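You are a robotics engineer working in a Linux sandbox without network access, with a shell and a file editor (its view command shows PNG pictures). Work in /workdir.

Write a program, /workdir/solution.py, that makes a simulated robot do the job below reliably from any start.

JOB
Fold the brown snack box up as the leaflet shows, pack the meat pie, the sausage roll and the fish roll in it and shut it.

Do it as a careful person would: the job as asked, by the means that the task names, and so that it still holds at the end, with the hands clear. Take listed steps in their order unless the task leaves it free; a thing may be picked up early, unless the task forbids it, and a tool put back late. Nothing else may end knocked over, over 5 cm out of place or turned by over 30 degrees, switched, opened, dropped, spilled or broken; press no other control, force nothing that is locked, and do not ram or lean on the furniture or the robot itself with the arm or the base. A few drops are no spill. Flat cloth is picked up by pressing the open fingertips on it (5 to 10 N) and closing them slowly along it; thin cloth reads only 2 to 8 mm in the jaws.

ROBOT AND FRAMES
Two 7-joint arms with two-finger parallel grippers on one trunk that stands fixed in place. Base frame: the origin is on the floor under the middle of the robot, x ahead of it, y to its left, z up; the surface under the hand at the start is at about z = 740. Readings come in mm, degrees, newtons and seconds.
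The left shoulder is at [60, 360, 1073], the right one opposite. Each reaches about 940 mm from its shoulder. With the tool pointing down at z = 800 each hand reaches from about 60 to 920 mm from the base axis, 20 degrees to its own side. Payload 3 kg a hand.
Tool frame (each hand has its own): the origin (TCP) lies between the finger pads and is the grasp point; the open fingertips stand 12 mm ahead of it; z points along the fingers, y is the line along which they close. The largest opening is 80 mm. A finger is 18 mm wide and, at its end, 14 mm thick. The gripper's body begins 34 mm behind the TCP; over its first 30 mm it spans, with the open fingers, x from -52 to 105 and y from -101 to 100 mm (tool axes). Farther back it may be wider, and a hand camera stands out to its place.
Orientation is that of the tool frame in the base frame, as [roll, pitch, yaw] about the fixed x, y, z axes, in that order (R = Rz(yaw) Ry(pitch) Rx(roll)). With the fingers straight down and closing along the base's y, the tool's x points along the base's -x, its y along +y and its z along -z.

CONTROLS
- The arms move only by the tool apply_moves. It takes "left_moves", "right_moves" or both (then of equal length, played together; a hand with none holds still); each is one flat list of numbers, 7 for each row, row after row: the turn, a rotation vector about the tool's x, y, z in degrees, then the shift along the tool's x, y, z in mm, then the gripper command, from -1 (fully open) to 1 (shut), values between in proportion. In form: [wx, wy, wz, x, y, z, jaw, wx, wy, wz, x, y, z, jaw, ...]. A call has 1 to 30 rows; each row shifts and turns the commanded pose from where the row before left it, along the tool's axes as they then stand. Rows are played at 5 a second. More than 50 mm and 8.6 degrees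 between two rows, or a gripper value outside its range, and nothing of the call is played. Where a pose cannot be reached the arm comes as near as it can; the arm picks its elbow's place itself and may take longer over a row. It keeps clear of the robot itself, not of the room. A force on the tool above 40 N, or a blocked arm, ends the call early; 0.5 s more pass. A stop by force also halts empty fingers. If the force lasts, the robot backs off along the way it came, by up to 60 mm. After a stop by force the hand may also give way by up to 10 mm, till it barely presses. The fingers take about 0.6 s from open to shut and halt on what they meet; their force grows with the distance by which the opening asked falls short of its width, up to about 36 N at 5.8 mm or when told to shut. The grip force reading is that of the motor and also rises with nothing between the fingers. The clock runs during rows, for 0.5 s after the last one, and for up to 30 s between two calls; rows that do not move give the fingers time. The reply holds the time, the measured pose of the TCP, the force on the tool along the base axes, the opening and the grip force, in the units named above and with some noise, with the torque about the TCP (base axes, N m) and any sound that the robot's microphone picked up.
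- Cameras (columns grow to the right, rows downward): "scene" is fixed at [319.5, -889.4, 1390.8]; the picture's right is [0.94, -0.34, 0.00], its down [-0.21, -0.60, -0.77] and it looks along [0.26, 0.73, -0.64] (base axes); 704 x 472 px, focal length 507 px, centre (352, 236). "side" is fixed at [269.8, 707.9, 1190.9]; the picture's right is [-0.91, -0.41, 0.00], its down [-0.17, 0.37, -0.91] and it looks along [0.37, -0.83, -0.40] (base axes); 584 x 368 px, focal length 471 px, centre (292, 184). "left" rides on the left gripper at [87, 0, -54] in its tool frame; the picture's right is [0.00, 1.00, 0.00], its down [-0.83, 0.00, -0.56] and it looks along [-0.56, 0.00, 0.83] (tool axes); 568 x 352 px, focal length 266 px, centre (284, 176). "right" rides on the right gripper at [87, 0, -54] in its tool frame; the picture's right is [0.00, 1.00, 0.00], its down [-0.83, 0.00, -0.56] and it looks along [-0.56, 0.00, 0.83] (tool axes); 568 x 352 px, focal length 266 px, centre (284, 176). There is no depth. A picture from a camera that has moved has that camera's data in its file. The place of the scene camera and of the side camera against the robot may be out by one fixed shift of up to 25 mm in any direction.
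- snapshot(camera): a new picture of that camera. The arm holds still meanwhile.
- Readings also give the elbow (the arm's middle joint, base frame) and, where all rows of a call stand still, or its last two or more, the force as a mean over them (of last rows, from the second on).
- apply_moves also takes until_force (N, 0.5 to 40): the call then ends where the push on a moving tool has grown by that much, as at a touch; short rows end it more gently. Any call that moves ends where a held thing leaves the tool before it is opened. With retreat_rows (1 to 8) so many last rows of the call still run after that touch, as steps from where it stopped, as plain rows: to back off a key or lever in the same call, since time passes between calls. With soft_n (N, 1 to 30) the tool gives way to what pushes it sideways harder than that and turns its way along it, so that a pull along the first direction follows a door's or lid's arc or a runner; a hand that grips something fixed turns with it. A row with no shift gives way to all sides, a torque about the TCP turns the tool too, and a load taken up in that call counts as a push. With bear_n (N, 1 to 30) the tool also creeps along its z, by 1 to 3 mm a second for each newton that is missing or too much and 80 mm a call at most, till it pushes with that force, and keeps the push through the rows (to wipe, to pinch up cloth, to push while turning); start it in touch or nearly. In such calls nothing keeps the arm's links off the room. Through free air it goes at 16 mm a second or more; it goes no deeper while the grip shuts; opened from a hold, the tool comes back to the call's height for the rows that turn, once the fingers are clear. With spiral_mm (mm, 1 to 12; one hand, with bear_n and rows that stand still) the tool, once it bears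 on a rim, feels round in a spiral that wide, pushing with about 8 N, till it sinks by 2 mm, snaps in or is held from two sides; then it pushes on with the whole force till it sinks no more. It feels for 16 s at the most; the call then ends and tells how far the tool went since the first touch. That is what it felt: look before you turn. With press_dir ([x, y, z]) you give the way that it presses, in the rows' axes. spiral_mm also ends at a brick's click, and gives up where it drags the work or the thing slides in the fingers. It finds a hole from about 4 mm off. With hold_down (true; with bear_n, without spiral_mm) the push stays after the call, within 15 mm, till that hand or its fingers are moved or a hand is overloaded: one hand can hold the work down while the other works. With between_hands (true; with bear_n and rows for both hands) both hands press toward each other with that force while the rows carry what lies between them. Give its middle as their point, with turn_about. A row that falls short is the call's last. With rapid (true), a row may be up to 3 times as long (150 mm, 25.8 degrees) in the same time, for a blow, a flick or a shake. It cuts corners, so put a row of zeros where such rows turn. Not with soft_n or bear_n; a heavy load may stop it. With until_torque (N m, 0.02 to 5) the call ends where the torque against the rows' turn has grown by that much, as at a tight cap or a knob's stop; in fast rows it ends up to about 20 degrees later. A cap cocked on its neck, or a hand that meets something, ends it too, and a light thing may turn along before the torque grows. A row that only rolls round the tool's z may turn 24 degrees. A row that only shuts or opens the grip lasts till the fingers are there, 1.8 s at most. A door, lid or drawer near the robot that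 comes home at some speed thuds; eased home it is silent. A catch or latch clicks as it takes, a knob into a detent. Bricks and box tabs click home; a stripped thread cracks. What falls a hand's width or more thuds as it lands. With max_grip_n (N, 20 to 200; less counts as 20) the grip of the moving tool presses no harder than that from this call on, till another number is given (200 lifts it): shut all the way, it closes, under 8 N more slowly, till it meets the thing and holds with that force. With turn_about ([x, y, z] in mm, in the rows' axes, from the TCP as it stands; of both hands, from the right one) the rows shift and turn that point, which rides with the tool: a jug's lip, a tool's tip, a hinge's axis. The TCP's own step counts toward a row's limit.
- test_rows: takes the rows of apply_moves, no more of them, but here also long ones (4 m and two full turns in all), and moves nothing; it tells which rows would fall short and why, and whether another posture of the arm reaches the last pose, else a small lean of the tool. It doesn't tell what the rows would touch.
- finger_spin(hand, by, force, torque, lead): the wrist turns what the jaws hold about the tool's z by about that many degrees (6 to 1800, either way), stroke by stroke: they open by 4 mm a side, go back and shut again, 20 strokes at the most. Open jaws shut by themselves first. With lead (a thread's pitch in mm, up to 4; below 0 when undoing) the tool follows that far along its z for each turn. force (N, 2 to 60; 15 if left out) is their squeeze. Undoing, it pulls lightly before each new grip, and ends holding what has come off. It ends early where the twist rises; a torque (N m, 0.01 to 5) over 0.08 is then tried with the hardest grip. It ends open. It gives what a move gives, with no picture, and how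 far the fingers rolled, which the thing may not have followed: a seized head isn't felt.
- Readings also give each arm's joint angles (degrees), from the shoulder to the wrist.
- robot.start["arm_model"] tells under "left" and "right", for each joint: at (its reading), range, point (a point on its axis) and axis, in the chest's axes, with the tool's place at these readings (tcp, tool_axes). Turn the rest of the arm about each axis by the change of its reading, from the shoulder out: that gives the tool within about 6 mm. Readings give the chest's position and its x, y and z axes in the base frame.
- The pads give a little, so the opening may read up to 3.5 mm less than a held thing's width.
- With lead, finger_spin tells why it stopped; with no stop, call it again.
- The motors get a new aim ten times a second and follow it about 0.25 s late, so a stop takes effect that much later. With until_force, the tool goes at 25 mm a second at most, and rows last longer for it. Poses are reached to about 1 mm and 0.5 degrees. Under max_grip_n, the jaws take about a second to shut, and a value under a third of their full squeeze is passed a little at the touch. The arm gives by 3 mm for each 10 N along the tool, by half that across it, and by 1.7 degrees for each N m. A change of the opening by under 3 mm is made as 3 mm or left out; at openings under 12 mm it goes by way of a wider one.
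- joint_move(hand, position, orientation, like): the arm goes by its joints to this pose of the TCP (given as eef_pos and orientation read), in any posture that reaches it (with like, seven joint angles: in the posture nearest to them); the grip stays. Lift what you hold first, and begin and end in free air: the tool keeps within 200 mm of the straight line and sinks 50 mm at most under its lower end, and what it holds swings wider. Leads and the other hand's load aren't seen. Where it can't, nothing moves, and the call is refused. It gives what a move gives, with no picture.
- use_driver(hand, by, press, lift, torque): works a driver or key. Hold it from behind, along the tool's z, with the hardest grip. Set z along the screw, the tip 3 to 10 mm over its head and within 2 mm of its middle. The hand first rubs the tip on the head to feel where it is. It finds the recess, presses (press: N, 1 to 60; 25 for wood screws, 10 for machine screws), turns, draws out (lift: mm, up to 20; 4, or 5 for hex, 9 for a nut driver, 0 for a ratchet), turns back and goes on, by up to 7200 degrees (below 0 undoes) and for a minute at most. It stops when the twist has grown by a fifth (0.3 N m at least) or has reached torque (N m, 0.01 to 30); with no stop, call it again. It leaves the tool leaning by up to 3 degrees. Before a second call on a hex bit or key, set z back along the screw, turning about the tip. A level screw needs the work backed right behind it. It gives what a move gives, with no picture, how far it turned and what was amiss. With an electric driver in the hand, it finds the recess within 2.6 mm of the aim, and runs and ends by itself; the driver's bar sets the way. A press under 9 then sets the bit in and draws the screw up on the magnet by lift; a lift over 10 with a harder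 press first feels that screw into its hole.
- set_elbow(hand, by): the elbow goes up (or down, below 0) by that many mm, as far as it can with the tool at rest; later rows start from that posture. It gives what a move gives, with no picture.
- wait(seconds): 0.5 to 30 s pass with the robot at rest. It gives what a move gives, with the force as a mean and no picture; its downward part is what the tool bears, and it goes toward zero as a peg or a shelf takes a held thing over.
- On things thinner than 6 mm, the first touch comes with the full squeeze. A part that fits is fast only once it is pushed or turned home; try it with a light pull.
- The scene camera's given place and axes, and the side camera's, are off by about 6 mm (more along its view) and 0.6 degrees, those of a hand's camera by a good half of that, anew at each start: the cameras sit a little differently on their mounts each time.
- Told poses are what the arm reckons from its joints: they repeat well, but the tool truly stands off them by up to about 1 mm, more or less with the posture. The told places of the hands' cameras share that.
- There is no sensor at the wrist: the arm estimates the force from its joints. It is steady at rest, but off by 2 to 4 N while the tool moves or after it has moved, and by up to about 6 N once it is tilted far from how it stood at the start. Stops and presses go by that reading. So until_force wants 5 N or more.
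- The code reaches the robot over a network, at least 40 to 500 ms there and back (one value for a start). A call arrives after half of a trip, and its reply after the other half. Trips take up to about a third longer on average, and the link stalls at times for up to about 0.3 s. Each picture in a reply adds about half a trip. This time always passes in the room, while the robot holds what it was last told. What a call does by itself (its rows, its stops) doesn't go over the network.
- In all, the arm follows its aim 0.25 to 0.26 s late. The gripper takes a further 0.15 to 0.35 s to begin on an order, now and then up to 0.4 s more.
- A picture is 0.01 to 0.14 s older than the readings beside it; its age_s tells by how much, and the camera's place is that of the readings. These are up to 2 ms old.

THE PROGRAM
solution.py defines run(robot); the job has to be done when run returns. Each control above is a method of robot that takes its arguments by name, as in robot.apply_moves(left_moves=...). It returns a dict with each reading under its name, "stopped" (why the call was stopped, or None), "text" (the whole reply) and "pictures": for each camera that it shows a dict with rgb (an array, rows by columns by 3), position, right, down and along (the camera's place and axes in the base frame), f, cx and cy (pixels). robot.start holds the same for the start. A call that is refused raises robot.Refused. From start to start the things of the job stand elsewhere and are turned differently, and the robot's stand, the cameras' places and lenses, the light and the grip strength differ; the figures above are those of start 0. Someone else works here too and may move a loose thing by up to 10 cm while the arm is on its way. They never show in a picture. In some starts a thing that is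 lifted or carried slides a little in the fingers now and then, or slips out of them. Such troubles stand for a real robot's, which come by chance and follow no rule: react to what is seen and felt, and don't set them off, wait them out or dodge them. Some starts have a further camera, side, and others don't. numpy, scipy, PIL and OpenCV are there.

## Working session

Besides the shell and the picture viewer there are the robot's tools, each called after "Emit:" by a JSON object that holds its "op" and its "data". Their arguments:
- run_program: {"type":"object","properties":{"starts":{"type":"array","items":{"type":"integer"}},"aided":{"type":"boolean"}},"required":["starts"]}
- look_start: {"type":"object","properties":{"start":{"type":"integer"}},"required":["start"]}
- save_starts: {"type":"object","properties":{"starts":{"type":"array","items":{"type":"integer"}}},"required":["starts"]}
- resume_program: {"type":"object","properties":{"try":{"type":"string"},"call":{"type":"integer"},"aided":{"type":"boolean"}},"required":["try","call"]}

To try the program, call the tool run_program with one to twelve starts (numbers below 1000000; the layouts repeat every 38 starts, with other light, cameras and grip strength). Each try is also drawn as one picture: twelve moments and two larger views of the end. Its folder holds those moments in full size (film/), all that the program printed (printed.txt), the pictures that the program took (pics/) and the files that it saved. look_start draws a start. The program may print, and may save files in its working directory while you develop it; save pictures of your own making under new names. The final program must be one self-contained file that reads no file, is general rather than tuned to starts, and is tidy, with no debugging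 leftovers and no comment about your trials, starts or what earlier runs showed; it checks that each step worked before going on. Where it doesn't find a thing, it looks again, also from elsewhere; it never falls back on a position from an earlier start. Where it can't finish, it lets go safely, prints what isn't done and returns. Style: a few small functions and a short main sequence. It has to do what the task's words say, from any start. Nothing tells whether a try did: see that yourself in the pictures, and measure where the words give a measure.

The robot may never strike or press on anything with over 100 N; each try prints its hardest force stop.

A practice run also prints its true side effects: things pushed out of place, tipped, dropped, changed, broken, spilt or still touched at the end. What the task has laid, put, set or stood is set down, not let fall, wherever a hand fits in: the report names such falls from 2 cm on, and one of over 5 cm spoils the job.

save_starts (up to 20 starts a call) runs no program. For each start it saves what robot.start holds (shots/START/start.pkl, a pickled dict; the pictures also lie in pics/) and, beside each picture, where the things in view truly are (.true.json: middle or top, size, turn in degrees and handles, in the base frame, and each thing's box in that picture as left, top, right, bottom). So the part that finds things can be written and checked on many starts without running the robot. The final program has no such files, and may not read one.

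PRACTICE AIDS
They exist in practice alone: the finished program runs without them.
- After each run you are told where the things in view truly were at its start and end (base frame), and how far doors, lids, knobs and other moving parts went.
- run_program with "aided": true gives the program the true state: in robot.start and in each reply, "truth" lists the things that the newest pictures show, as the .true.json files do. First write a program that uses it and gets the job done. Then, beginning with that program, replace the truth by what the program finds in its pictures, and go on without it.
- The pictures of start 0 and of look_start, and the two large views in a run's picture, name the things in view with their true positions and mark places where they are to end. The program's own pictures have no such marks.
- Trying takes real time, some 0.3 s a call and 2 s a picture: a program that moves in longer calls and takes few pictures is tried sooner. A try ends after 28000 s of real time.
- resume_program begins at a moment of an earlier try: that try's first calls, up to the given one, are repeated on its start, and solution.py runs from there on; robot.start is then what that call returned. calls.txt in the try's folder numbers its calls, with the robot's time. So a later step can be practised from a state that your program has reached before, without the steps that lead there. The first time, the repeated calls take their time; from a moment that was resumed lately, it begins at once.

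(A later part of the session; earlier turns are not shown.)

View /workdir/dev/t.png

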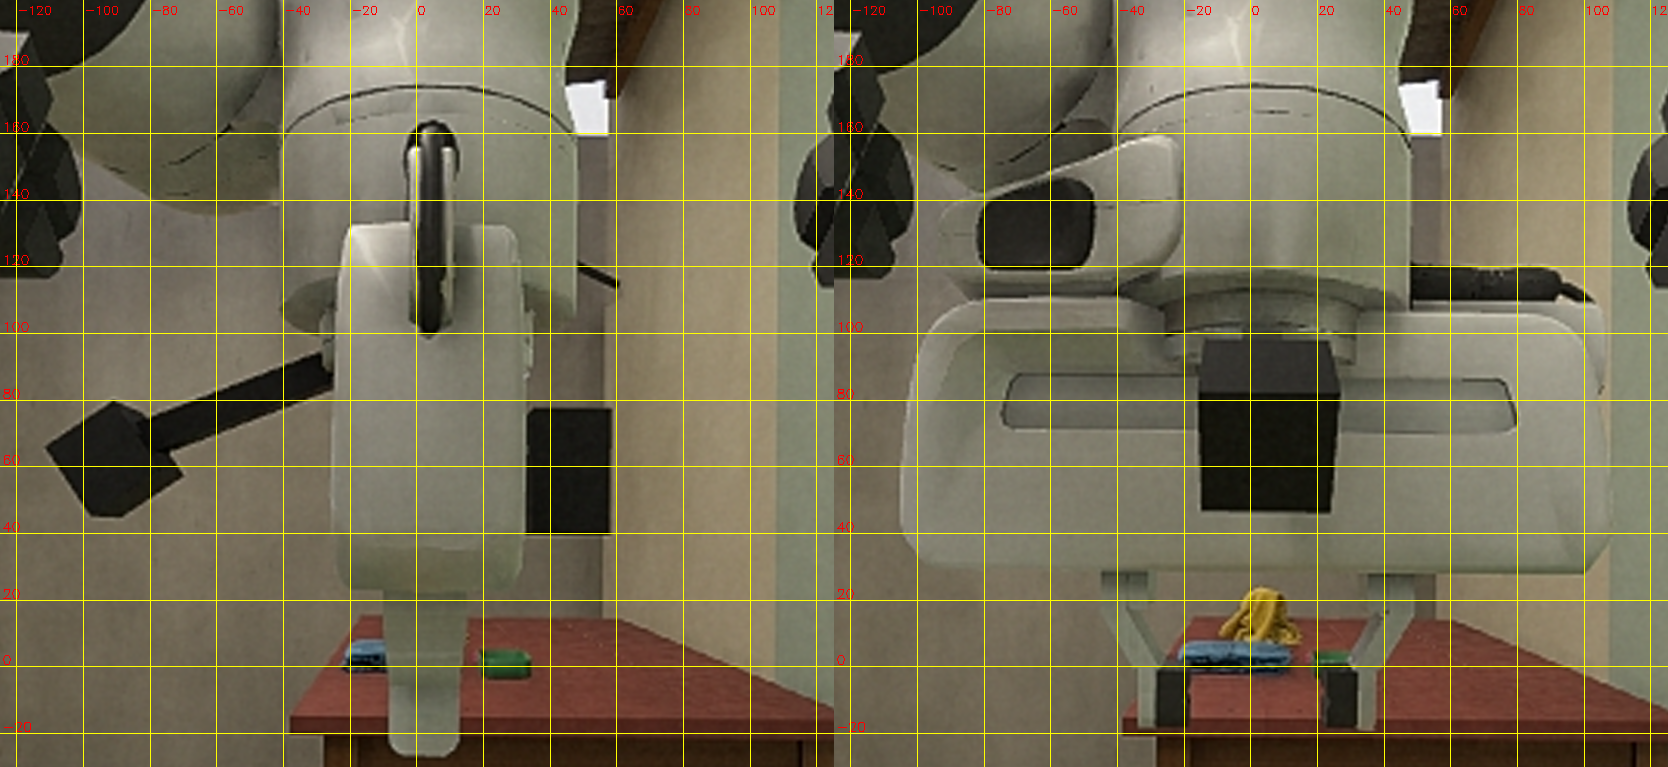

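```bash
cd /workdir && cat > dev/lib0.py <<'EOF'
import numpy as np, pickle, time
from scipy.spatial.transform import Rotation as Rot
np.set_printoptions(precision=1, suppress=True, linewidth=170)
DOWN = np.diag([-1., 1, -1])
CAM = np.array([87., 0, -54])
HANDS = ('left', 'right')
def rot(axis, deg):
    a = np.eye(3)['xyz'.index(axis)] if isinstance(axis, str) else np.array(axis, float)/np.linalg.norm(axis)
    return Rot.from_rotvec(a*np.radians(deg)).as_matrix()
def jaw(mm): return float(np.clip(1-mm/40, -1, 1))
def cs(d): return np.cos(np.radians(d)), np.sin(np.radians(d))
class Bot:
    """poses are given in the box frame: (R, tip position, opening)"""
    def __init__(s, robot):
        s.robot = robot; s.r = robot.start
        s.open = {h: (0 if s.r[h+'_opening']<6 else round(s.r[h+'_opening'])) for h in HANDS}
        s.cmd = {h: s.meas(h) for h in HANDS}
        s.F = (np.eye(3), np.zeros(3)); s.T = {}
    def frame(s, x, y, th): s.F = (rot('z', th), np.array([x, y, 740.]))
    def meas(s, h):
        return Rot.from_euler('xyz', s.r[h+'_orientation'], degrees=True).as_matrix(), np.array(s.r[h+'_eef_pos'], float)
    def local(s, R, p): return s.F[0].T @ R, s.F[0].T @ (p + 12*R[:,2] - s.F[1])
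    def pose(s, h): return s.local(*s.cmd[h])
    def world(s, R, p):
        R = s.F[0] @ R
        return R, s.F[0] @ np.array(p, float) + s.F[1] - 12*R[:,2]
    def plan(s, ways, step, turn):
        cur = dict(s.cmd); op = dict(s.open); out = []
        for i in range(max(len(w) for w in ways.values())):
            seg = {}; n = 1
            for h, way in ways.items():
                w_ = way[min(i, len(way)-1)]
                R1, p1 = s.world(w_[0], w_[1]); R0, p0 = cur[h]
                w = Rot.from_matrix(R0.T @ R1).as_rotvec()
                n = int(max(n, np.ceil(np.linalg.norm(p1-p0)/step-1e-6), np.ceil(np.degrees(np.linalg.norm(w))/turn-1e-6)))
                seg[h] = (R0, p0, w, p1, w_[2] if len(w_) > 2 else op[h]); cur[h] = (R1, p1); op[h] = seg[h][4]
            for k in range(1, n+1):
                out.append({h: (R0 @ Rot.from_rotvec(w*k/n).as_matrix(), p0+(p1-p0)*k/n, o) for h, (R0, p0, w, p1, o) in seg.items()})
        return out
    def rows(s, chunk):
        args = {}
        for h in chunk[0]:
            R0, p0 = s.cmd[h]; rows = []
            for c in chunk:
                R, p, o = c[h]
                rows += list(Rot.from_matrix(R0.T @ R).as_rotvec(degrees=True)) + list(R0.T @ (p-p0)) + [jaw(o)]
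                R0, p0 = R, p
            args[h+'_moves'] = [float(v) for v in rows]
        return args
    def log(s, hs, tag=''):
        r = s.r
        extra = [l for l in r['text'].split('\n') if not l.startswith(('clock','left_','right_','chest','stops so')) and 'joints allow' not in l]
        o = f"[{r['clock']:.1f}] {tag}"
        for h in hs:
            p = s.local(*s.meas(h))[1]
            o += f" {h[0].upper()} p{p} e{p-s.pose(h)[1]} F{s.F[0].T@np.array(r[h+'_force'])} op {r[h+'_opening']} {r[h+'_finger_force']}"
        print(o, *extra)
    def go(s, left=None, right=None, step=40, turn=8, tag='', **kw):
        ways = {h: ([w] if isinstance(w, tuple) else w) for h, w in (('left', left), ('right', right)) if w is not None}
        plan = s.plan(ways, step, turn)
        for i in range(0, len(plan), 30):
            chunk = plan[i:i+30]
            s.r = s.robot.apply_moves(**s.rows(chunk), **kw)
            t = s.r['text']; bad = False
            for h in ways:
                s.cmd[h] = chunk[-1][h][:2]; s.open[h] = chunk[-1][h][2]
                if s.r['stopped'] or f'{h} hand out of reach' in t or 'bear_n' in kw or 'soft_n' in kw or 'now the measured' in t:
                    s.cmd[h] = s.meas(h); bad = True
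            if bad: break
        s.log(ways, tag)
        return s.r
    def test(s, left=None, right=None):
        ways = {h: ([w] if isinstance(w, tuple) else w) for h, w in (('left', left), ('right', right)) if w is not None}
        r = s.robot.test_rows(**s.rows(s.plan(ways, 1e4, 1e4)))
        print('TEST', r['text'])
    def still(s, h, n=3, op=None, **kw):
        R, p = s.pose(h)
        return s.go(**{h: [(R, p, s.open[h] if op is None else op)]*n}, **kw)
    def truth(s, *cams):
        T = {}
        for c in cams or ('scene',):
            for t in s.robot.snapshot(camera=c).get('truth', []): T[t['name'].replace('brown snack box ', '')] = t
        s.T.update(T)
        print('    TRUTH', {k: t['now'] for k, t in T.items() if 'now' in t and abs(t['now']) > 0}, [T['brown snack box'][k] for k in ('centre','yaw','tilt')] if 'brown snack box' in T else None)
        return T
    def reframe(s):
        T = s.T; c = np.array(T['brown snack box']['centre'][:2]); s.frame(c[0], c[1], T['brown snack box']['yaw']-180)
def tool(yaw=0, rx=0, ry=0): return rot('x', rx) @ rot('y', ry) @ rot('z', yaw) @ DOWN
EOF
cat > dev/e2.py <<'EOF'
def run(robot):
    b = Bot(robot); b.frame(600.4, -181, -4.5)
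    RL = tool(180)
    b.go(left=[(tool(90), [0, 300, 250], 0), (RL, [70, 60, 150], 0)], right=(tool(), [-165, -40, 100], 0))
    b.go(left=(RL, [70, 60, 10]), right=(tool(), [-160, -40, 8]))
    b.go(left=(RL, [70, 60, 4]), right=(tool(), [-160, -40, 2]), step=3)
    b.go(left=(RL, [70, 60, -3]), right=(tool(), [-160, -40, 0.3]), step=1)
    d = 2.0
    def at(phi, lead=0):
        c, s_ = cs(phi); r = 53.2-d
        return (tool(), [-91.5 - r*c - 9, -40, 0.3 + r*s_ - lead])
    b.go(right=at(0), step=1.5); b.truth()
    b.go(right=[at(a) for a in range(2, 12, 2)], step=2); b.truth()
    b.go(right=[at(a) for a in range(12, 32, 2)], step=2); b.truth()
    b.go(right=[at(a, (a-30)/3) for a in range(33, 61, 3)], step=4); b.truth()
    R, p = b.pose('right')
    b.go(right=(R, p+[-35,0,0])); b.truth()
    b.go(right=(R, [-101.5,-40,35]), step=5); b.truth()
    b.go(right=(R, [-150,-40,35]), step=10); b.truth()
    b.go(right=(R, [-85,-40,35]), step=5); b.truth()
    b.go(right=(R, [-150,-40,35]), step=10); b.truth()
    b.go(right=[(R, [-100,-40,35]),(R, [-65,-40,32])], step=5); b.truth()
    b.go(right=(R, [-150,-40,35]), step=10); b.truth()
    robot.wait(seconds=20); b.truth()
EOF
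cat dev/lib0.py dev/e2.py > solution.py
```

```text
(no output)
```

Emit:
{"op": "run_program", "data": {"starts": [0], "aided": true}}

```text
start 0: the program ran to its end; ended at 78 s after 30 calls; force stops 0; side effects: none; picture: runs/005_start0/film.png
truly, at the start (base frame, mm): brown snack box middle [600.0, -181.0, 741.0], turned 175.0 degrees; meat pie middle [554.0, 151.0, 753.0], turned 83.0 degrees; brown snack box inside top [600.0, -183.0, 743.0], turned 175.0 degrees; sausage roll middle [784.0, 65.0, 753.0], turned 99.0 degrees; fish roll middle [585.0, 277.0, 752.0], turned -7.0 degrees; brown snack box back wall middle [591.0, -304.0, 741.0], turned to -0.0 degrees (shut 90.0, open 0.0); brown snack box right back ear middle [473.0, -294.0, 741.0], turned to 0.0 degrees (shut 90.0, open 0.0); brown snack box lid middle [581.0, -421.0, 741.0], turned to 0.0 degrees (shut 90.0, open 0.0); brown snack box right lid wing middle [473.0, -416.0, 741.0], turned to 0.0 degrees (shut 90.0, open 0.0); brown snack box right side middle [483.0, -171.0, 741.0], turned to 0.0 degrees (shut 90.0, open 0.0); brown snack box left back ear middle [708.0, -312.0, 741.0], turned to 0.0 degrees (shut 90.0, open 0.0); brown snack box left lid wing middle [689.0, -433.0, 741.0], turned to 0.0 degrees (shut 90.0, open 0.0); brown snack box left side middle [718.0, -190.0, 741.0], turned to 0.0 degrees (shut 90.0, open 0.0); brown snack box lid flap middle [572.0, -534.0, 741.0], turned to 0.0 degrees (shut 90.0, open 0.0); brown snack box front wall middle [610.0, -58.0, 741.0], turned to -0.0 degrees (shut 90.0, open 0.0); brown snack box right front ear middle [493.0, -49.0, 741.0], turned to -0.0 degrees (shut 90.0, open 0.0)
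truly, at the end (base frame, mm): brown snack box middle [600.0, -181.0, 741.0], turned 175.0 degrees; meat pie middle [554.0, 151.0, 753.0], turned 83.0 degrees; brown snack box inside top [600.0, -183.0, 743.0], turned 175.0 degrees; sausage roll middle [784.0, 65.0, 753.0], turned 99.0 degrees; fish roll middle [585.0, 277.0, 752.0], turned -7.0 degrees; brown snack box right side middle [483.0, -171.0, 741.0], turned to 0.0 degrees (shut 90.0, open 0.0); brown snack box right back ear middle [473.0, -294.0, 741.0], turned to 0.0 degrees (shut 90.0, open 0.0); brown snack box wall top middle [613.0, -28.0, 741.0], turned to -0.0 degrees (shut 90.0, open 0.0); brown snack box inner wall middle [615.0, 1.0, 741.0], turned to -0.0 degrees (shut 90.0, open 0.0); brown snack box front wall middle [610.0, -58.0, 741.0], turned to -0.0 degrees (shut 90.0, open 0.0); brown snack box right front ear middle [493.0, -49.0, 741.0], turned to -0.0 degrees (shut 90.0, open 0.0); brown snack box left front ear middle [728.0, -68.0, 741.0], turned to -0.0 degrees (shut 90.0, open 0.0); brown snack box back wall middle [591.0, -304.0, 741.0], turned to -0.0 degrees (shut 90.0, open 0.0); brown snack box right lid wing middle [473.0, -416.0, 741.0], turned to 0.0 degrees (shut 90.0, open 0.0); brown snack box left side middle [718.0, -190.0, 741.0], turned to 0.0 degrees (shut 90.0, open 0.0); brown snack box lid middle [581.0, -421.0, 741.0], turned to 0.0 degrees (shut 90.0, open 0.0)
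truly, parts that move: brown snack box back wall turns from 90 (shut) to 0 (open) degrees: -0 at the start, -0 to -0 on the way, -0 at the end; brown snack box right back ear turns from 90 (shut) to 0 (open) degrees: 0 at the start, 0 to 0 on the way, 0 at the end; brown snack box lid turns from 90 (shut) to 0 (open) degrees: 0 at the start, 0 to 0 on the way, 0 at the end; brown snack box right lid wing turns from 90 (shut) to 0 (open) degrees: 0 at the start, 0 to 0 on the way, 0 at the end; brown snack box right side turns from 90 (shut) to 0 (open) degrees: 0 at the start, 0 to 0 on the way, 0 at the end; brown snack box left back ear turns from 90 (shut) to 0 (open) degrees: 0 at the start, 0 to 0 on the way, 0 at the end; brown snack box left lid wing turns from 90 (shut) to 0 (open) degrees: 0 at the start, 0 to 0 on the way, 0 at the end; brown snack box left side turns from 90 (shut) to 0 (open) degrees: 0 at the start, 0 to 0 on the way, 0 at the end
[5.2]  L p[ 29.4 199.2 208.3] e[0. 0. 0.] F[1.  0.6 0.2] op 0.0 27.6 R p[-165.1  -40.1  100.2] e[-0.1 -0.1  0.2] F[ 0.8  0.7 -0.2] op 0.0 26.9 left hand out of reach, approached as far as the arm can: row 17 (row 17: joint 7 at its end (1 is at the shoulder); short by 20.0 mm and 7.0 degrees)
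[6.8]  L p[ 29.1 198.  208.2] e[0. 0. 0.] F[ 1.7  1.2 -0.3] op 0.0 28.0 R p[-164.2  -40.3   87. ] e[-4.2 -0.3 79. ] F[-0.3  1.3  1.4] op 0.0 26.6 left hand out of reach, approached as far as the arm can: row 1 (row 1: joint 7 at its end (1 is at the shoulder); short by 35.0 mm and 7.0 degrees)
[25.4]  L p[ -4.1 155.  159.2] e[-74.1  95.  155.2] F[-0.7 -0.1  1. ] op 0.0 27.8 R p[-164.3  -40.1   79.1] e[-4.3 -0.1 77.1] F[0.  1.2 1.3] op 0.0 27.3
[27.4]  L p[ -4.  155.  152.6] e[-74.   95.  155.6] F[2.  0.4 0.4] op 0.0 28.0 R p[-164.1  -40.3   77.1] e[-4.1 -0.3 76.8] F[0.3 0.6 1.7] op 0.0 26.4
[29.2]  R p[-156.5  -40.2   77.4] e[-4.8 -0.2 77.1] F[-1.3  0.9  0.4] op 0.0 26.7
    TRUTH {} [[600.0, -181.0, 741.0], 175.0, 0]
[31.0]  R p[-154.9  -39.8   87. ] e[-4.   0.2 77.8] F[ 1.   0.6 -1.7] op 0.0 26.7
    TRUTH {} [[600.0, -181.0, 741.0], 175.0, 0]
[34.2]  R p[-148.8  -40.4  102.9] e[-3.9 -0.4 77. ] F[ 0.2  1.1 -0.4] op 0.0 26.4
    TRUTH {} [[600.0, -181.0, 741.0], 175.0, 0]
[37.5]  R p[-130.9  -39.6  111.3] e[-4.8  0.4 76.7] F[-0.3 -0.2  0. ] op 0.0 26.4
    TRUTH {} [[600.0, -181.0, 741.0], 175.0, 0]
[39.7]  R p[-165.4  -39.8  111.6] e[-4.3  0.2 77. ] F[ 1.8  0.7 -0.2] op 0.0 26.5
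    TRUTH {} [[600.0, -181.0, 741.0], 175.0, 0]
[42.9]  R p[-106.   -39.3  111. ] e[-4.5  0.7 76. ] F[-1.6  1.3 -0.4] op 0.0 26.9
    TRUTH {} [[600.0, -181.0, 741.0], 175.0, 0]
[44.7]  R p[-153.7  -40.5  111.5] e[-3.7 -0.5 76.5] F[0.8 0.2 1.2] op 0.0 26.7
    TRUTH {} [[600.0, -181.0, 741.0], 175.0, 0]
[48.1]  R p[-89.  -39.8 111.5] e[-4.   0.2 76.5] F[ 0.   1.2 -1.5] op 0.0 26.6
    TRUTH {} [[600.0, -181.0, 741.0], 175.0, 0]
[50.3]  R p[-154.4  -40.2  111.7] e[-4.4 -0.2 76.7] F[ 3.   0.5 -0.3] op 0.0 27.1
    TRUTH {} [[600.0, -181.0, 741.0], 175.0, 0]
[54.7]  R p[-69.3 -40.2 108.2] e[-4.3 -0.2 76.2] F[-1.   0.  -0.9] op 0.0 26.7
    TRUTH {} [[600.0, -181.0, 741.0], 175.0, 0]
[57.3]  R p[-153.6  -39.8  110.9] e[-3.6  0.2 75.9] F[2.4 1.1 0.4] op 0.0 26.6
    TRUTH {} [[600.0, -181.0, 741.0], 175.0, 0]
    TRUTH {} [[600.0, -181.0, 741.0], 175.0, 0]
```

```bash
cd /workdir; cat $(ls -d runs/* | tail -1)/printed.txt
```

```text
[5.2]  L p[ 29.4 199.2 208.3] e[0. 0. 0.] F[1.  0.6 0.2] op 0.0 27.6 R p[-165.1  -40.1  100.2] e[-0.1 -0.1  0.2] F[ 0.8  0.7 -0.2] op 0.0 26.9 left hand out of reach, approached as far as the arm can: row 17 (row 17: joint 7 at its end (1 is at the shoulder); short by 20.0 mm and 7.0 degrees)
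[6.8]  L p[ 29.1 198.  208.2] e[0. 0. 0.] F[ 1.7  1.2 -0.3] op 0.0 28.0 R p[-164.2  -40.3   87. ] e[-4.2 -0.3 79. ] F[-0.3  1.3  1.4] op 0.0 26.6 left hand out of reach, approached as far as the arm can: row 1 (row 1: joint 7 at its end (1 is at the shoulder); short by 35.0 mm and 7.0 degrees)
[25.4]  L p[ -4.1 155.  159.2] e[-74.1  95.  155.2] F[-0.7 -0.1  1. ] op 0.0 27.8 R p[-164.3  -40.1   79.1] e[-4.3 -0.1 77.1] F[0.  1.2 1.3] op 0.0 27.3
[27.4]  L p[ -4.  155.  152.6] e[-74.   95.  155.6] F[2.  0.4 0.4] op 0.0 28.0 R p[-164.1  -40.3   77.1] e[-4.1 -0.3 76.8] F[0.3 0.6 1.7] op 0.0 26.4
[29.2]  R p[-156.5  -40.2   77.4] e[-4.8 -0.2 77.1] F[-1.3  0.9  0.4] op 0.0 26.7
    TRUTH {} [[600.0, -181.0, 741.0], 175.0, 0]
[31.0]  R p[-154.9  -39.8   87. ] e[-4.   0.2 77.8] F[ 1.   0.6 -1.7] op 0.0 26.7
    TRUTH {} [[600.0, -181.0, 741.0], 175.0, 0]
[34.2]  R p[-148.8  -40.4  102.9] e[-3.9 -0.4 77. ] F[ 0.2  1.1 -0.4] op 0.0 26.4
    TRUTH {} [[600.0, -181.0, 741.0], 175.0, 0]
[37.5]  R p[-130.9  -39.6  111.3] e[-4.8  0.4 76.7] F[-0.3 -0.2  0. ] op 0.0 26.4
    TRUTH {} [[600.0, -181.0, 741.0], 175.0, 0]
[39.7]  R p[-165.4  -39.8  111.6] e[-4.3  0.2 77. ] F[ 1.8  0.7 -0.2] op 0.0 26.5
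    TRUTH {} [[600.0, -181.0, 741.0], 175.0, 0]
[42.9]  R p[-106.   -39.3  111. ] e[-4.5  0.7 76. ] F[-1.6  1.3 -0.4] op 0.0 26.9
    TRUTH {} [[600.0, -181.0, 741.0], 175.0, 0]
[44.7]  R p[-153.7  -40.5  111.5] e[-3.7 -0.5 76.5] F[0.8 0.2 1.2] op 0.0 26.7
    TRUTH {} [[600.0, -181.0, 741.0], 175.0, 0]
[48.1]  R p[-89.  -39.8 111.5] e[-4.   0.2 76.5] F[ 0.   1.2 -1.5] op 0.0 26.6
    TRUTH {} [[600.0, -181.0, 741.0], 175.0, 0]
[50.3]  R p[-154.4  -40.2  111.7] e[-4.4 -0.2 76.7] F[ 3.   0.5 -0.3] op 0.0 27.1
    TRUTH {} [[600.0, -181.0, 741.0], 175.0, 0]
[54.7]  R p[-69.3 -40.2 108.2] e[-4.3 -0.2 76.2] F[-1.   0.  -0.9] op 0.0 26.7
    TRUTH {} [[600.0, -181.0, 741.0], 175.0, 0]
[57.3]  R p[-153.6  -39.8  110.9] e[-3.6  0.2 75.9] F[2.4 1.1 0.4] op 0.0 26.6
    TRUTH {} [[600.0, -181.0, 741.0], 175.0, 0]
    TRUTH {} [[600.0, -181.0, 741.0], 175.0, 0]
```

```bash
cd /workdir && python3 - <<'EOF'
s=open('dev/lib0.py').read()
s=s.replace("f'{h} hand out of reach' in t","'hand out of reach' in t")
open('dev/lib0.py','w').write(s)
s=open('dev/e2.py').read()
s=s.replace("(tool(90), [0, 300","(tool(-90), [0, 300")
open('dev/e2.py','w').write(s)
EOF
cat dev/lib0.py dev/e2.py > solution.py
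```

```text
(no output)
```

Emit:
{"op": "run_program", "data": {"starts": [0], "aided": true}}

```text
start 0: the program ran to its end; ended at 58 s after 28 calls; force stops 0; side effects: snack box is still touched; picture: runs/006_start0/film.png
truly, at the start (base frame, mm): brown snack box middle [600.0, -181.0, 741.0], turned 175.0 degrees; meat pie middle [554.0, 151.0, 753.0], turned 83.0 degrees; brown snack box inside top [600.0, -183.0, 743.0], turned 175.0 degrees; sausage roll middle [784.0, 65.0, 753.0], turned 99.0 degrees; fish roll middle [585.0, 277.0, 752.0], turned -7.0 degrees; brown snack box back wall middle [591.0, -304.0, 741.0], turned to -0.0 degrees (shut 90.0, open 0.0); brown snack box right back ear middle [473.0, -294.0, 741.0], turned to 0.0 degrees (shut 90.0, open 0.0); brown snack box lid middle [581.0, -421.0, 741.0], turned to 0.0 degrees (shut 90.0, open 0.0); brown snack box right lid wing middle [473.0, -416.0, 741.0], turned to 0.0 degrees (shut 90.0, open 0.0); brown snack box right side middle [483.0, -171.0, 741.0], turned to 0.0 degrees (shut 90.0, open 0.0); brown snack box left back ear middle [708.0, -312.0, 741.0], turned to 0.0 degrees (shut 90.0, open 0.0); brown snack box left lid wing middle [689.0, -433.0, 741.0], turned to 0.0 degrees (shut 90.0, open 0.0); brown snack box left side middle [718.0, -190.0, 741.0], turned to 0.0 degrees (shut 90.0, open 0.0); brown snack box lid flap middle [572.0, -534.0, 741.0], turned to 0.0 degrees (shut 90.0, open 0.0); brown snack box front wall middle [610.0, -58.0, 741.0], turned to -0.0 degrees (shut 90.0, open 0.0); brown snack box right front ear middle [493.0, -49.0, 741.0], turned to -0.0 degrees (shut 90.0, open 0.0)
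truly, at the end (base frame, mm): brown snack box middle [601.0, -182.0, 741.0], turned 176.0 degrees; meat pie middle [554.0, 151.0, 753.0], turned 83.0 degrees; brown snack box inside top [601.0, -183.0, 743.0], turned 176.0 degrees; sausage roll middle [784.0, 65.0, 753.0], turned 99.0 degrees; fish roll middle [585.0, 277.0, 752.0], turned -7.0 degrees; brown snack box right side middle [484.0, -173.0, 742.0], turned to 0.5 degrees (shut 90.0, open 0.0); brown snack box left side middle [719.0, -191.0, 741.0], turned to 0.0 degrees (shut 90.0, open 0.0); brown snack box left front ear middle [728.0, -68.0, 742.0], turned to 0.0 degrees (shut 90.0, open 0.0); brown snack box front wall middle [611.0, -59.0, 741.0], turned to 0.0 degrees (shut 90.0, open 0.0); brown snack box right back ear middle [475.0, -295.0, 742.0], turned to 0.0 degrees (shut 90.0, open 0.0); brown snack box wall top middle [613.0, -29.0, 742.0], turned to -0.0 degrees (shut 90.0, open 0.0); brown snack box inner wall middle [615.0, 0.0, 742.0], turned to -0.0 degrees (shut 90.0, open 0.0); brown snack box right front ear middle [493.0, -51.0, 742.0], turned to 0.0 degrees (shut 90.0, open 0.0); brown snack box back wall middle [592.0, -305.0, 741.0], turned to 0.0 degrees (shut 90.0, open 0.0); brown snack box left back ear middle [710.0, -313.0, 742.0], turned to 0.0 degrees (shut 90.0, open 0.0); brown snack box right lid wing middle [475.0, -418.0, 742.0], turned to -0.0 degrees (shut 90.0, open 0.0)
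truly, parts that move: brown snack box back wall turns from 90 (shut) to 0 (open) degrees: -0 at the start, -0 to -0 on the way, 0 at the end; brown snack box right back ear turns from 90 (shut) to 0 (open) degrees: 0 at the start, 0 to 0 on the way, 0 at the end; brown snack box lid turns from 90 (shut) to 0 (open) degrees: 0 at the start, 0 to 0 on the way, 0 at the end; brown snack box right lid wing turns from 90 (shut) to 0 (open) degrees: 0 at the start, 0 to 0 on the way, -0 at the end; brown snack box right side turns from 90 (shut) to 0 (open) degrees: 0 at the start, 0 to 0.5 on the way, 0.5 at the end; brown snack box left back ear turns from 90 (shut) to 0 (open) degrees: 0 at the start, 0 to 0 on the way, 0 at the end; brown snack box left lid wing turns from 90 (shut) to 0 (open) degrees: 0 at the start, 0 to 0 on the way, 0 at the end; brown snack box left side turns from 90 (shut) to 0 (open) degrees: 0 at the start, 0 to 0 on the way, 0 at the end
[5.6]  L p[ 69.8  59.4 150.7] e[-0.2 -0.6  0.7] F[ 1.7 -0.3 -0.4] op 0.0 27.6 R p[-165.5  -40.7   99.5] e[-0.5 -0.7 -0.5] F[ 0.3  0.8 -1.9] op 0.0 26.9
[7.1]  L p[70.  59.6 11.6] e[-0.  -0.4  1.6] F[-0.2 -1.1  0.7] op 0.0 28.0 R p[-160.7  -40.2    7.6] e[-0.7 -0.2 -0.4] F[ 0.  -0.5  0.6] op 0.0 26.9
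[8.2]  L p[69.5 59.8  5.1] e[-0.5 -0.2  1.1] F[ 0.8 -0.3  1.2] op 0.0 27.8 R p[-160.7  -40.2    1.6] e[-0.7 -0.2 -0.4] F[0.4 0.1 1. ] op 0.0 26.9
[10.2]  L p[70.5 59.4  3.6] e[ 0.5 -0.6  6.6] F[-1.5  2.5  9. ] op 0.0 28.2 R p[-160.5  -40.4    0.9] e[-0.5 -0.4  0.6] F[0.9 0.1 1.4] op 0.0 26.8
[12.0]  R p[-152.8  -40.2    0.5] e[-1.1 -0.2  0.2] F[-4.3  2.3  1.2] op 0.0 26.6
    TRUTH {} [[601.0, -181.0, 741.0], 175.0, 0]
[13.8]  R p[-151.1  -40.3    8.5] e[-0.2 -0.3 -0.7] F[ 0.3  1.3 -0.9] op 0.0 27.1
    TRUTH {'right side': 0.5} [[602.0, -182.0, 741.0], 176.0, 0]
[16.6]  R p[-145.2  -40.1   26.5] e[-0.4 -0.1  0.6] F[ 1.   1.2 -2.6] op 0.0 26.5
    TRUTH {'right side': 0.5} [[602.0, -182.0, 741.0], 176.0, 0]
[19.4]  R p[-126.3  -39.9   34.5] e[-0.2  0.1 -0.1] F[0.7 0.5 0.6] op 0.0 26.0
    TRUTH {'right side': 0.5} [[602.0, -182.0, 741.0], 176.0, 0]
[20.4]  R p[-161.8  -40.1   34.9] e[-0.7 -0.1  0.3] F[ 1.9 -0.1 -1. ] op 0.0 26.3
    TRUTH {'right side': 0.5} [[601.0, -182.0, 741.0], 176.0, 0]
[23.6]  R p[-101.9  -39.9   34.3] e[-0.4  0.1 -0.7] F[0.7 1.5 0.5] op 0.0 26.8
    TRUTH {'right side': 0.5} [[601.0, -182.0, 741.0], 176.0, 0]
[25.4]  R p[-150.1  -39.7   34.2] e[-0.1  0.3 -0.8] F[0.7 0.1 1.9] op 0.0 26.7
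    TRUTH {'right side': 0.5} [[601.0, -182.0, 741.0], 176.0, 0]
[28.8]  R p[-85.3 -40.   34.6] e[-0.3 -0.  -0.4] F[-1.   0.5 -0.2] op 0.0 26.8
    TRUTH {'right side': 0.5} [[601.0, -182.0, 741.0], 176.0, 0]
[31.0]  R p[-150.5  -40.1   34.9] e[-0.5 -0.1 -0.1] F[ 3.4  0.2 -0.5] op 0.0 26.8
    TRUTH {'right side': 0.5} [[601.0, -182.0, 741.0], 176.0, 0]
[35.0]  R p[-79.6 -40.1  32.7] e[0. 0. 0.] F[-1.2 -0.5  0.3] op 0.0 26.7 right hand out of reach, approached as far as the arm can: row 16 (row 16: the arm would meet the other arm; short by 4.0 mm and 0.0 degrees)
    TRUTH {'right side': 0.5} [[601.0, -182.0, 741.0], 176.0, 0]
[37.4]  R p[-150.1  -40.4   34.8] e[-0.1 -0.4 -0.2] F[2.6 0.6 0.5] op 0.0 26.4
    TRUTH {'right side': 0.5} [[601.0, -182.0, 741.0], 176.0, 0]
    TRUTH {'right side': 0.5} [[601.0, -182.0, 741.0], 176.0, 0]
```

```bash
cd /workdir && cat > dev/e2.py <<'EOF'
def run(robot):
    b = Bot(robot); b.frame(600.4, -181, -4.5)
    RL = tool(180)
    b.go(left=[(tool(-90), [0, 300, 250], 0), (RL, [80, 30, 150], 0)], right=(tool(), [-165, 30, 100], 0))
    b.go(left=(RL, [80, 30, 10]), right=(tool(), [-160, 30, 8]))
    b.go(left=(RL, [80, 30, 4]), right=(tool(), [-160, 30, 2]), step=3)
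    b.go(left=(RL, [80, 30, -10]), right=(tool(), [-160, 30, 0.3]), step=1.5)
    d = 5.0
    def at(phi, lead=0):
        c, s_ = cs(phi); r = 53.2-d
        return (tool(), [-91.5 - r*c - 9, 30, 0.3 + r*s_ - lead])
    b.go(right=at(0), step=1.5); b.truth()
    b.go(right=[at(a) for a in range(1, 6, 1)], step=2); b.truth()
    b.go(right=[at(a) for a in range(6, 12, 2)], step=2); b.truth()
    b.go(right=[at(a) for a in range(12, 32, 2)], step=2); T = b.truth()
    if T['right side']['now'] < 10: return
    b.go(right=[at(a, (a-30)/3) for a in range(33, 61, 3)], step=4); b.truth()
    R, p = b.pose('right')
    b.go(right=(R, p+[-35,0,0])); b.truth()
    b.go(right=(R, [-101.5,-40,35]), step=5); b.truth()
    b.go(right=(R, [-150,-40,35]), step=10); b.truth()
    b.go(right=(R, [-85,-40,35]), step=5); b.truth()
    b.go(right=(R, [-150,-40,35]), step=10); b.truth()
    b.go(right=[(R, [-100,-40,35]),(R, [-70,-40,32])], step=5); b.truth()
    b.go(right=(R, [-150,-40,35]), step=10); b.truth()
    robot.wait(seconds=20); b.truth()
EOF
cat dev/lib0.py dev/e2.py > solution.py
```

```text
(no output)
```

Emit:
{"op": "run_program", "data": {"starts": [0], "aided": true}}

```text
start 0: the program ran to its end; ended at 30 s after 13 calls; force stops 0; side effects: none; picture: runs/007_start0/film.png
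truly, at the start (base frame, mm): brown snack box middle [600.0, -181.0, 741.0], turned 175.0 degrees; meat pie middle [554.0, 151.0, 753.0], turned 83.0 degrees; brown snack box inside top [600.0, -183.0, 743.0], turned 175.0 degrees; sausage roll middle [784.0, 65.0, 753.0], turned 99.0 degrees; fish roll middle [585.0, 277.0, 752.0], turned -7.0 degrees; brown snack box back wall middle [591.0, -304.0, 741.0], turned to -0.0 degrees (shut 90.0, open 0.0); brown snack box right back ear middle [473.0, -294.0, 741.0], turned to 0.0 degrees (shut 90.0, open 0.0); brown snack box lid middle [581.0, -421.0, 741.0], turned to 0.0 degrees (shut 90.0, open 0.0); brown snack box right lid wing middle [473.0, -416.0, 741.0], turned to 0.0 degrees (shut 90.0, open 0.0); brown snack box right side middle [483.0, -171.0, 741.0], turned to 0.0 degrees (shut 90.0, open 0.0); brown snack box left back ear middle [708.0, -312.0, 741.0], turned to 0.0 degrees (shut 90.0, open 0.0); brown snack box left lid wing middle [689.0, -433.0, 741.0], turned to 0.0 degrees (shut 90.0, open 0.0); brown snack box left side middle [718.0, -190.0, 741.0], turned to 0.0 degrees (shut 90.0, open 0.0); brown snack box lid flap middle [572.0, -534.0, 741.0], turned to 0.0 degrees (shut 90.0, open 0.0); brown snack box front wall middle [610.0, -58.0, 741.0], turned to -0.0 degrees (shut 90.0, open 0.0); brown snack box right front ear middle [493.0, -49.0, 741.0], turned to -0.0 degrees (shut 90.0, open 0.0)
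truly, at the end (base frame, mm): brown snack box middle [600.0, -181.0, 741.0], turned 175.0 degrees; meat pie middle [554.0, 151.0, 753.0], turned 83.0 degrees; brown snack box inside top [600.0, -183.0, 743.0], turned 175.0 degrees; sausage roll middle [784.0, 65.0, 753.0], turned 99.0 degrees; fish roll middle [585.0, 277.0, 752.0], turned -7.0 degrees; brown snack box right side middle [483.0, -171.0, 741.0], turned to 0.0 degrees (shut 90.0, open 0.0); brown snack box left side middle [718.0, -190.0, 741.0], turned to 0.0 degrees (shut 90.0, open 0.0); brown snack box left front ear middle [728.0, -68.0, 741.0], turned to -0.0 degrees (shut 90.0, open 0.0); brown snack box right front ear middle [493.0, -49.0, 741.0], turned to -0.0 degrees (shut 90.0, open 0.0); brown snack box front wall middle [610.0, -58.0, 741.0], turned to -0.0 degrees (shut 90.0, open 0.0); brown snack box wall top middle [613.0, -28.0, 741.0], turned to -0.0 degrees (shut 90.0, open 0.0); brown snack box right back ear middle [473.0, -294.0, 741.0], turned to 0.0 degrees (shut 90.0, open 0.0); brown snack box left back ear middle [708.0, -312.0, 741.0], turned to 0.0 degrees (shut 90.0, open 0.0); brown snack box inner wall middle [615.0, 1.0, 741.0], turned to -0.0 degrees (shut 90.0, open 0.0); brown snack box back wall middle [591.0, -304.0, 741.0], turned to -0.0 degrees (shut 90.0, open 0.0); brown snack box right lid wing middle [473.0, -416.0, 741.0], turned to 0.0 degrees (shut 90.0, open 0.0)
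truly, parts that move: brown snack box back wall turns from 90 (shut) to 0 (open) degrees: -0 at the start, -0 to -0 on the way, -0 at the end; brown snack box right back ear turns from 90 (shut) to 0 (open) degrees: 0 at the start, 0 to 0 on the way, 0 at the end; brown snack box lid turns from 90 (shut) to 0 (open) degrees: 0 at the start, 0 to 0 on the way, 0 at the end; brown snack box right lid wing turns from 90 (shut) to 0 (open) degrees: 0 at the start, 0 to 0 on the way, 0 at the end; brown snack box right side turns from 90 (shut) to 0 (open) degrees: 0 at the start, 0 to 0 on the way, 0 at the end; brown snack box left back ear turns from 90 (shut) to 0 (open) degrees: 0 at the start, 0 to 0 on the way, 0 at the end; brown snack box left lid wing turns from 90 (shut) to 0 (open) degrees: 0 at the start, 0 to 0 on the way, 0 at the end; brown snack box left side turns from 90 (shut) to 0 (open) degrees: 0 at the start, 0 to 0 on the way, 0 at the end
[5.5]  L p[ 78.2  33.7 152.7] e[0. 0. 0.] F[ 1.7  0.6 -0.2] op 0.0 27.5 R p[-165.3   29.5   99.2] e[0. 0. 0.] F[ 0.9  0.9 -0.1] op 0.0 28.3 left hand out of reach, approached as far as the arm can: row 24 (row 24: the arm is stretched; short by 5.0 mm and 1.0 degrees)
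[6.9]  L p[78.8 33.9 80.7] e[0. 0. 0.] F[0.3 0.4 0.3] op 0.0 27.7 R p[-161.3   30.1   30.5] e[0. 0. 0.] F[ 0.6 -1.1  1.2] op 0.0 28.1 left hand out of reach, approached as far as the arm can: row 3 (row 3: the arm would meet the other arm; short by 36.0 mm and 0.0 degrees)
[9.2]  L p[78.5 33.9 69.5] e[0. 0. 0.] F[ 1.8 -1.2  0. ] op 0.0 27.9 R p[-161.2   30.1   25.5] e[0. 0. 0.] F[0.4 0.4 1.7] op 0.0 27.8 left hand out of reach, approached as far as the arm can: row 5 (row 5: the arm would meet the other arm; short by 3.0 mm and 0.0 degrees)
[20.9]  L p[75.8 36.  21.8] e[0. 0. 0.] F[ 1.9 -1.8 -2. ] op 0.0 27.7 R p[-161.1   30.2    3.6] e[0. 0. 0.] F[ 1.9 -0.2  1.7] op 0.0 28.1 stopped in row 17 (left hand): the arm was blocked (arm near the other arm); the commanded pose is now the measured one
[23.3]  R p[-161.1   30.2    3.6] e[-12.4   0.2   3.3] F[ 1.9 -0.1  1.7] op 0.0 27.9
    TRUTH {} [[600.0, -181.0, 741.0], 175.0, 0]
[25.1]  R p[-160.3   30.5    7.1] e[-11.8   0.5   2.6] F[0.4 1.2 0.1] op 0.0 28.5
    TRUTH {} [[600.0, -181.0, 741.0], 175.0, 0]
[26.8]  R p[-159.5   30.4   11. ] e[-11.5   0.4   2.3] F[ 0.7  1.3 -1. ] op 0.0 27.4
    TRUTH {} [[600.0, -181.0, 741.0], 175.0, 0]
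[29.6]  R p[-159.5   30.4   12. ] e[-17.3   0.4 -12.4] F[ 1.3  1.4 -1.2] op 0.0 28.3
    TRUTH {} [[600.0, -181.0, 741.0], 175.0, 0]
```

```bash
cd /workdir && cat > dev/e3.py <<'EOF'
def run(robot):
    b = Bot(robot); b.frame(600.4, -181, -4.5)
    def P(tau, g, xin=-87, z=3.0, press=0):
        # inner pad's tip corner at xin; tau>0 lifts the outer (-x) finger
        R = tool(90, ry=tau); c, s_ = cs(tau)
        return (R, np.array([xin - g/2*c, 0, z + g/2*s_ - press]), g)
    b.go(right=P(-2, 64, z=100))
    b.go(right=P(-2, 64, z=8))
    b.go(right=P(-2, 64, z=4), step=2)
    b.go(right=P(-2, 64, press=8), step=1.5); b.truth('right')
    R, p = b.pose('right')
    b.go(right=[(R, p, g) for g in (61, 61, 58, 58, 55, 55, 55, 55)]); b.truth('right')
    b.go(right=[P(t, 55, xin=-91.5, press=8) for t in range(-1, 6, 1)]); b.truth('right')
    b.go(right=[P(t, 55, xin=-91.5, press=8) for t in range(6, 26, 2)]); T = b.truth('right','scene')
    b.still('right', 5, op=70); b.truth('right')
    b.go(right=[P(t, 70, xin=-87, press=8) for t in range(24, -1, -3)]); T = b.truth('right','scene')
    for g in (55, 45, 35, 25, 15):
        b.go(right=[P(0, g, xin=-87, press=8)]*2, step=2); T = b.truth('right')
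EOF
cat dev/lib0.py dev/e3.py > solution.py
```

```text
(no output)
```

Emit:
{"op": "run_program", "data": {"starts": [0], "aided": true}}

```text
start 0: the program ran to its end; ended at 29 s after 27 calls; force stops 0; side effects: snack box right side is still touched; picture: runs/008_start0/film.png
truly, at the start (base frame, mm): brown snack box middle [600.0, -181.0, 741.0], turned 175.0 degrees; meat pie middle [554.0, 151.0, 753.0], turned 83.0 degrees; brown snack box inside top [600.0, -183.0, 743.0], turned 175.0 degrees; sausage roll middle [784.0, 65.0, 753.0], turned 99.0 degrees; fish roll middle [585.0, 277.0, 752.0], turned -7.0 degrees; brown snack box back wall middle [591.0, -304.0, 741.0], turned to -0.0 degrees (shut 90.0, open 0.0); brown snack box right back ear middle [473.0, -294.0, 741.0], turned to 0.0 degrees (shut 90.0, open 0.0); brown snack box lid middle [581.0, -421.0, 741.0], turned to 0.0 degrees (shut 90.0, open 0.0); brown snack box right lid wing middle [473.0, -416.0, 741.0], turned to 0.0 degrees (shut 90.0, open 0.0); brown snack box right side middle [483.0, -171.0, 741.0], turned to 0.0 degrees (shut 90.0, open 0.0); brown snack box left back ear middle [708.0, -312.0, 741.0], turned to 0.0 degrees (shut 90.0, open 0.0); brown snack box left lid wing middle [689.0, -433.0, 741.0], turned to 0.0 degrees (shut 90.0, open 0.0); brown snack box left side middle [718.0, -190.0, 741.0], turned to 0.0 degrees (shut 90.0, open 0.0); brown snack box lid flap middle [572.0, -534.0, 741.0], turned to 0.0 degrees (shut 90.0, open 0.0); brown snack box front wall middle [610.0, -58.0, 741.0], turned to -0.0 degrees (shut 90.0, open 0.0); brown snack box right front ear middle [493.0, -49.0, 741.0], turned to -0.0 degrees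 (shut 90.0, open 0.0)
truly, at the end (base frame, mm): brown snack box middle [634.0, -183.0, 741.0], turned 175.0 degrees; meat pie middle [554.0, 151.0, 753.0], turned 83.0 degrees; brown snack box inside top [634.0, -185.0, 743.0], turned 175.0 degrees; sausage roll middle [784.0, 65.0, 753.0], turned 99.0 degrees; fish roll middle [585.0, 277.0, 752.0], turned -7.0 degrees; brown snack box right side middle [516.0, -172.0, 741.0], turned to -0.1 degrees (shut 90.0, open 0.0); brown snack box right back ear middle [505.0, -294.0, 742.0], turned to 1.3 degrees (shut 90.0, open 0.0); brown snack box right front ear middle [527.0, -50.0, 742.0], turned to 1.2 degrees (shut 90.0, open 0.0); brown snack box back wall middle [623.0, -306.0, 741.0], turned to 0.0 degrees (shut 90.0, open 0.0); brown snack box front wall middle [645.0, -60.0, 742.0], turned to 0.0 degrees (shut 90.0, open 0.0); brown snack box wall top middle [648.0, -30.0, 742.0], turned to -0.0 degrees (shut 90.0, open 0.0); brown snack box inner wall middle [650.0, -1.0, 742.0], turned to -0.0 degrees (shut 90.0, open 0.0); brown snack box right lid wing middle [504.0, -417.0, 742.0], turned to 0.1 degrees (shut 90.0, open 0.0); brown snack box left side middle [751.0, -194.0, 742.0], turned to 0.1 degrees (shut 90.0, open 0.0); brown snack box lid middle [612.0, -423.0, 742.0], turned to -0.0 degrees (shut 90.0, open 0.0); brown snack box left back ear middle [740.0, -316.0, 742.0], turned to 0.1 degrees (shut 90.0, open 0.0)
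truly, parts that move: brown snack box back wall turns from 90 (shut) to 0 (open) degrees: -0 at the start, -0 to 0.1 on the way, 0 at the end; brown snack box right back ear turns from 90 (shut) to 0 (open) degrees: 0 at the start, 0 to 1.4 on the way, 1.3 at the end; brown snack box lid turns from 90 (shut) to 0 (open) degrees: 0 at the start, 0 to 0 on the way, -0 at the end; brown snack box right lid wing turns from 90 (shut) to 0 (open) degrees: 0 at the start, 0 to 0.1 on the way, 0.1 at the end; brown snack box right side turns from 90 (shut) to 0 (open) degrees: 0 at the start, -0.1 to 6 on the way, -0.1 at the end; brown snack box left back ear turns from 90 (shut) to 0 (open) degrees: 0 at the start, 0 to 0.1 on the way, 0.1 at the end; brown snack box left lid wing turns from 90 (shut) to 0 (open) degrees: 0 at the start, 0 to 0 on the way, 0 at the end; brown snack box left side turns from 90 (shut) to 0 (open) degrees: 0 at the start, 0 to 0.1 on the way, 0.1 at the end
 -0.4  0.1] op 64.0 0.1
[7.0]  R p[-118.9    0.     1.7] e[0.1 0.  7.8] F[-3.6 -5.2 20.5] op 64.0 0.0
    TRUTH {} [[601.0, -181.0, 741.0], 175.0, 0]
[9.4]  R p[-118.5    0.6    1.9] e[0.5 0.6 8. ] F[-2.7 -2.5 19.3] op 56.1 5.2
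    TRUTH {'right back ear': 0.1, 'left back ear': 0.1} [[598.0, -180.0, 741.0], 176.0, 0]
[11.6]  R p[-118.1    0.6    4.7] e[0.8 0.6 7.3] F[-3.6 -1.4 17.3] op 55.8 3.7
    TRUTH {'right side': 6.0, 'right back ear': 0.1, 'back wall': 0.1, 'left back ear': 0.1} [[599.0, -180.0, 741.0], 176.0, 0]
[14.4]  R p[-114.     0.5   16.1] e[2.6 0.5 9.9] F[-3.1 -0.8 23.3] op 53.1 0.0
    TRUTH {'right side': 0.1, 'right back ear': 0.1, 'back wall': 0.1, 'left back ear': 0.1} [[599.0, -180.0, 741.0], 176.0, 0]
[18.1]  R p[-113.     1.3   20.3] e[ 3.6  1.3 14.1] F[-0.6 -0.6  5.4] op 69.3 0.0
    TRUTH {'right side': 0.1, 'right back ear': 0.1, 'front wall': 0.1, 'left side': 0.1, 'right lid wing': 0.1, 'left back ear': 0.1} [[605.0, -180.0, 741.0], 175.0, 0]
[20.7]  R p[-119.4    0.9    1.9] e[2.6 0.9 6.9] F[ 6.  -0.3 12.1] op 70.3 2.5
    TRUTH {'right side': 0.1, 'right back ear': 0.2, 'left side': 0.1, 'right lid wing': 0.1, 'left back ear': 0.1} [[603.0, -181.0, 741.0], 175.0, 0]
[22.7]  R p[-115.1    1.1    2.5] e[-0.6  1.1  7.5] F[-6.6 -0.  16.7] op 56.1 3.2
    TRUTH {'right back ear': 0.4, 'right front ear': 0.1, 'left side': 0.1, 'right lid wing': 0.1, 'left back ear': 0.1} [[602.0, -180.0, 741.0], 175.0, 0]
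[24.2]  R p[-110.4    1.2    2.4] e[-0.9  1.2  7.4] F[-7.5  0.5 18.1] op 46.2 3.8
    TRUTH {'right back ear': 0.4, 'right front ear': 0.4, 'front wall': 0.2, 'left side': 0.1, 'right lid wing': 0.1, 'left back ear': 0.1} [[611.0, -181.0, 741.0], 175.0, 0]
[25.8]  R p[-105.5    1.1    2.9] e[-1.   1.1  7.9] F[-8.6  3.  18.9] op 35.6 0.9
    TRUTH {'right side': -0.1, 'right back ear': 1.4, 'right front ear': 1.4, 'front wall': 0.1, 'left side': 0.1, 'right lid wing': 0.1, 'left back ear': 0.1} [[618.0, -181.0, 741.0], 175.0, 0]
[27.4]  R p[-100.8    1.3    3. ] e[-1.3  1.3  8. ] F[-8.9  0.6 19.9] op 25.7 1.3
    TRUTH {'right side': -0.1, 'right back ear': 1.4, 'right front ear': 1.3, 'right lid wing': 0.1, 'left side': 0.1, 'left back ear': 0.1} [[627.0, -182.0, 741.0], 175.0, 0]
[29.0]  R p[-96.2   1.3   2.7] e[-1.7  1.3  7.7] F[-8.9  1.  19.6] op 15.5 1.9
    TRUTH {'right side': -0.1, 'right back ear': 1.3, 'right front ear': 1.2, 'right lid wing': 0.1, 'left side': 0.1, 'left back ear': 0.1} [[634.0, -183.0, 741.0], 175.0, 0]
```

```bash
cd /workdir && python3 - <<'EOF'
s=open('dev/lib0.py').read()
s=s.replace("abs(t['now']) > 0}","abs(t['now']) > 0.6}")
s=s.replace("t['name'].replace('brown snack box ', '')] = t","t['name'].replace('brown snack box ', '')] = t")
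s=s.replace("print('    TRUTH', {k: t['now']","print('    T', {''.join(w[0] for w in k.split()): t['now']")
open('dev/lib0.py','w').write(s)
EOF
cat > dev/e3.py <<'EOF'
def run(robot):
    b = Bot(robot); b.frame(600.4, -181, -4.5)
    def P(tau, g, xin=-89, z=3.0, press=0):
        # inner finger's far tip corner at xin; tau>0 lifts the outer (-x) finger
        R = tool(90, ry=tau); c, s_ = cs(tau); k = g/2+14
        return (R, np.array([xin - k*c, 0, z + k*s_ - press]), g)
    b.go(right=P(-2.5, 46, z=100))
    b.go(right=P(-2.5, 46, z=8))
    b.go(right=P(-2.5, 46, z=4), step=2)
    b.go(right=P(-2.5, 46, press=8), step=1.5)
    R, p = b.pose('right')
    b.go(right=[(R, p, g) for g in (42, 42, 42, 38, 38, 38, 38)]); b.truth('right')
    b.go(right=[P(t, 38, xin=-93, press=8) for t in range(-1, 6, 1)]); b.truth('right')
    b.go(right=[P(t, 38, xin=-93, press=8) for t in range(6, 16, 2)]); T = b.truth('right')
    b.go(right=[P(t, 38, xin=-93, press=8) for t in range(16, 27, 2)]); T = b.truth('right','scene')
    b.go(right=[P(26, 60, xin=-89, press=6)]*4); b.truth('right')
    b.go(right=[P(t, 60, xin=-89, press=6) for t in range(24, -1, -3)]); T = b.truth('right','scene')
    if T['right side']['now'] < 3: return
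    for g in (40, 30, 20):
        b.go(right=[P(0, g, xin=-80, press=8)]*2, step=2); T = b.truth('right')
EOF
cat dev/lib0.py dev/e3.py > solution.py
```

```text
(no output)
```

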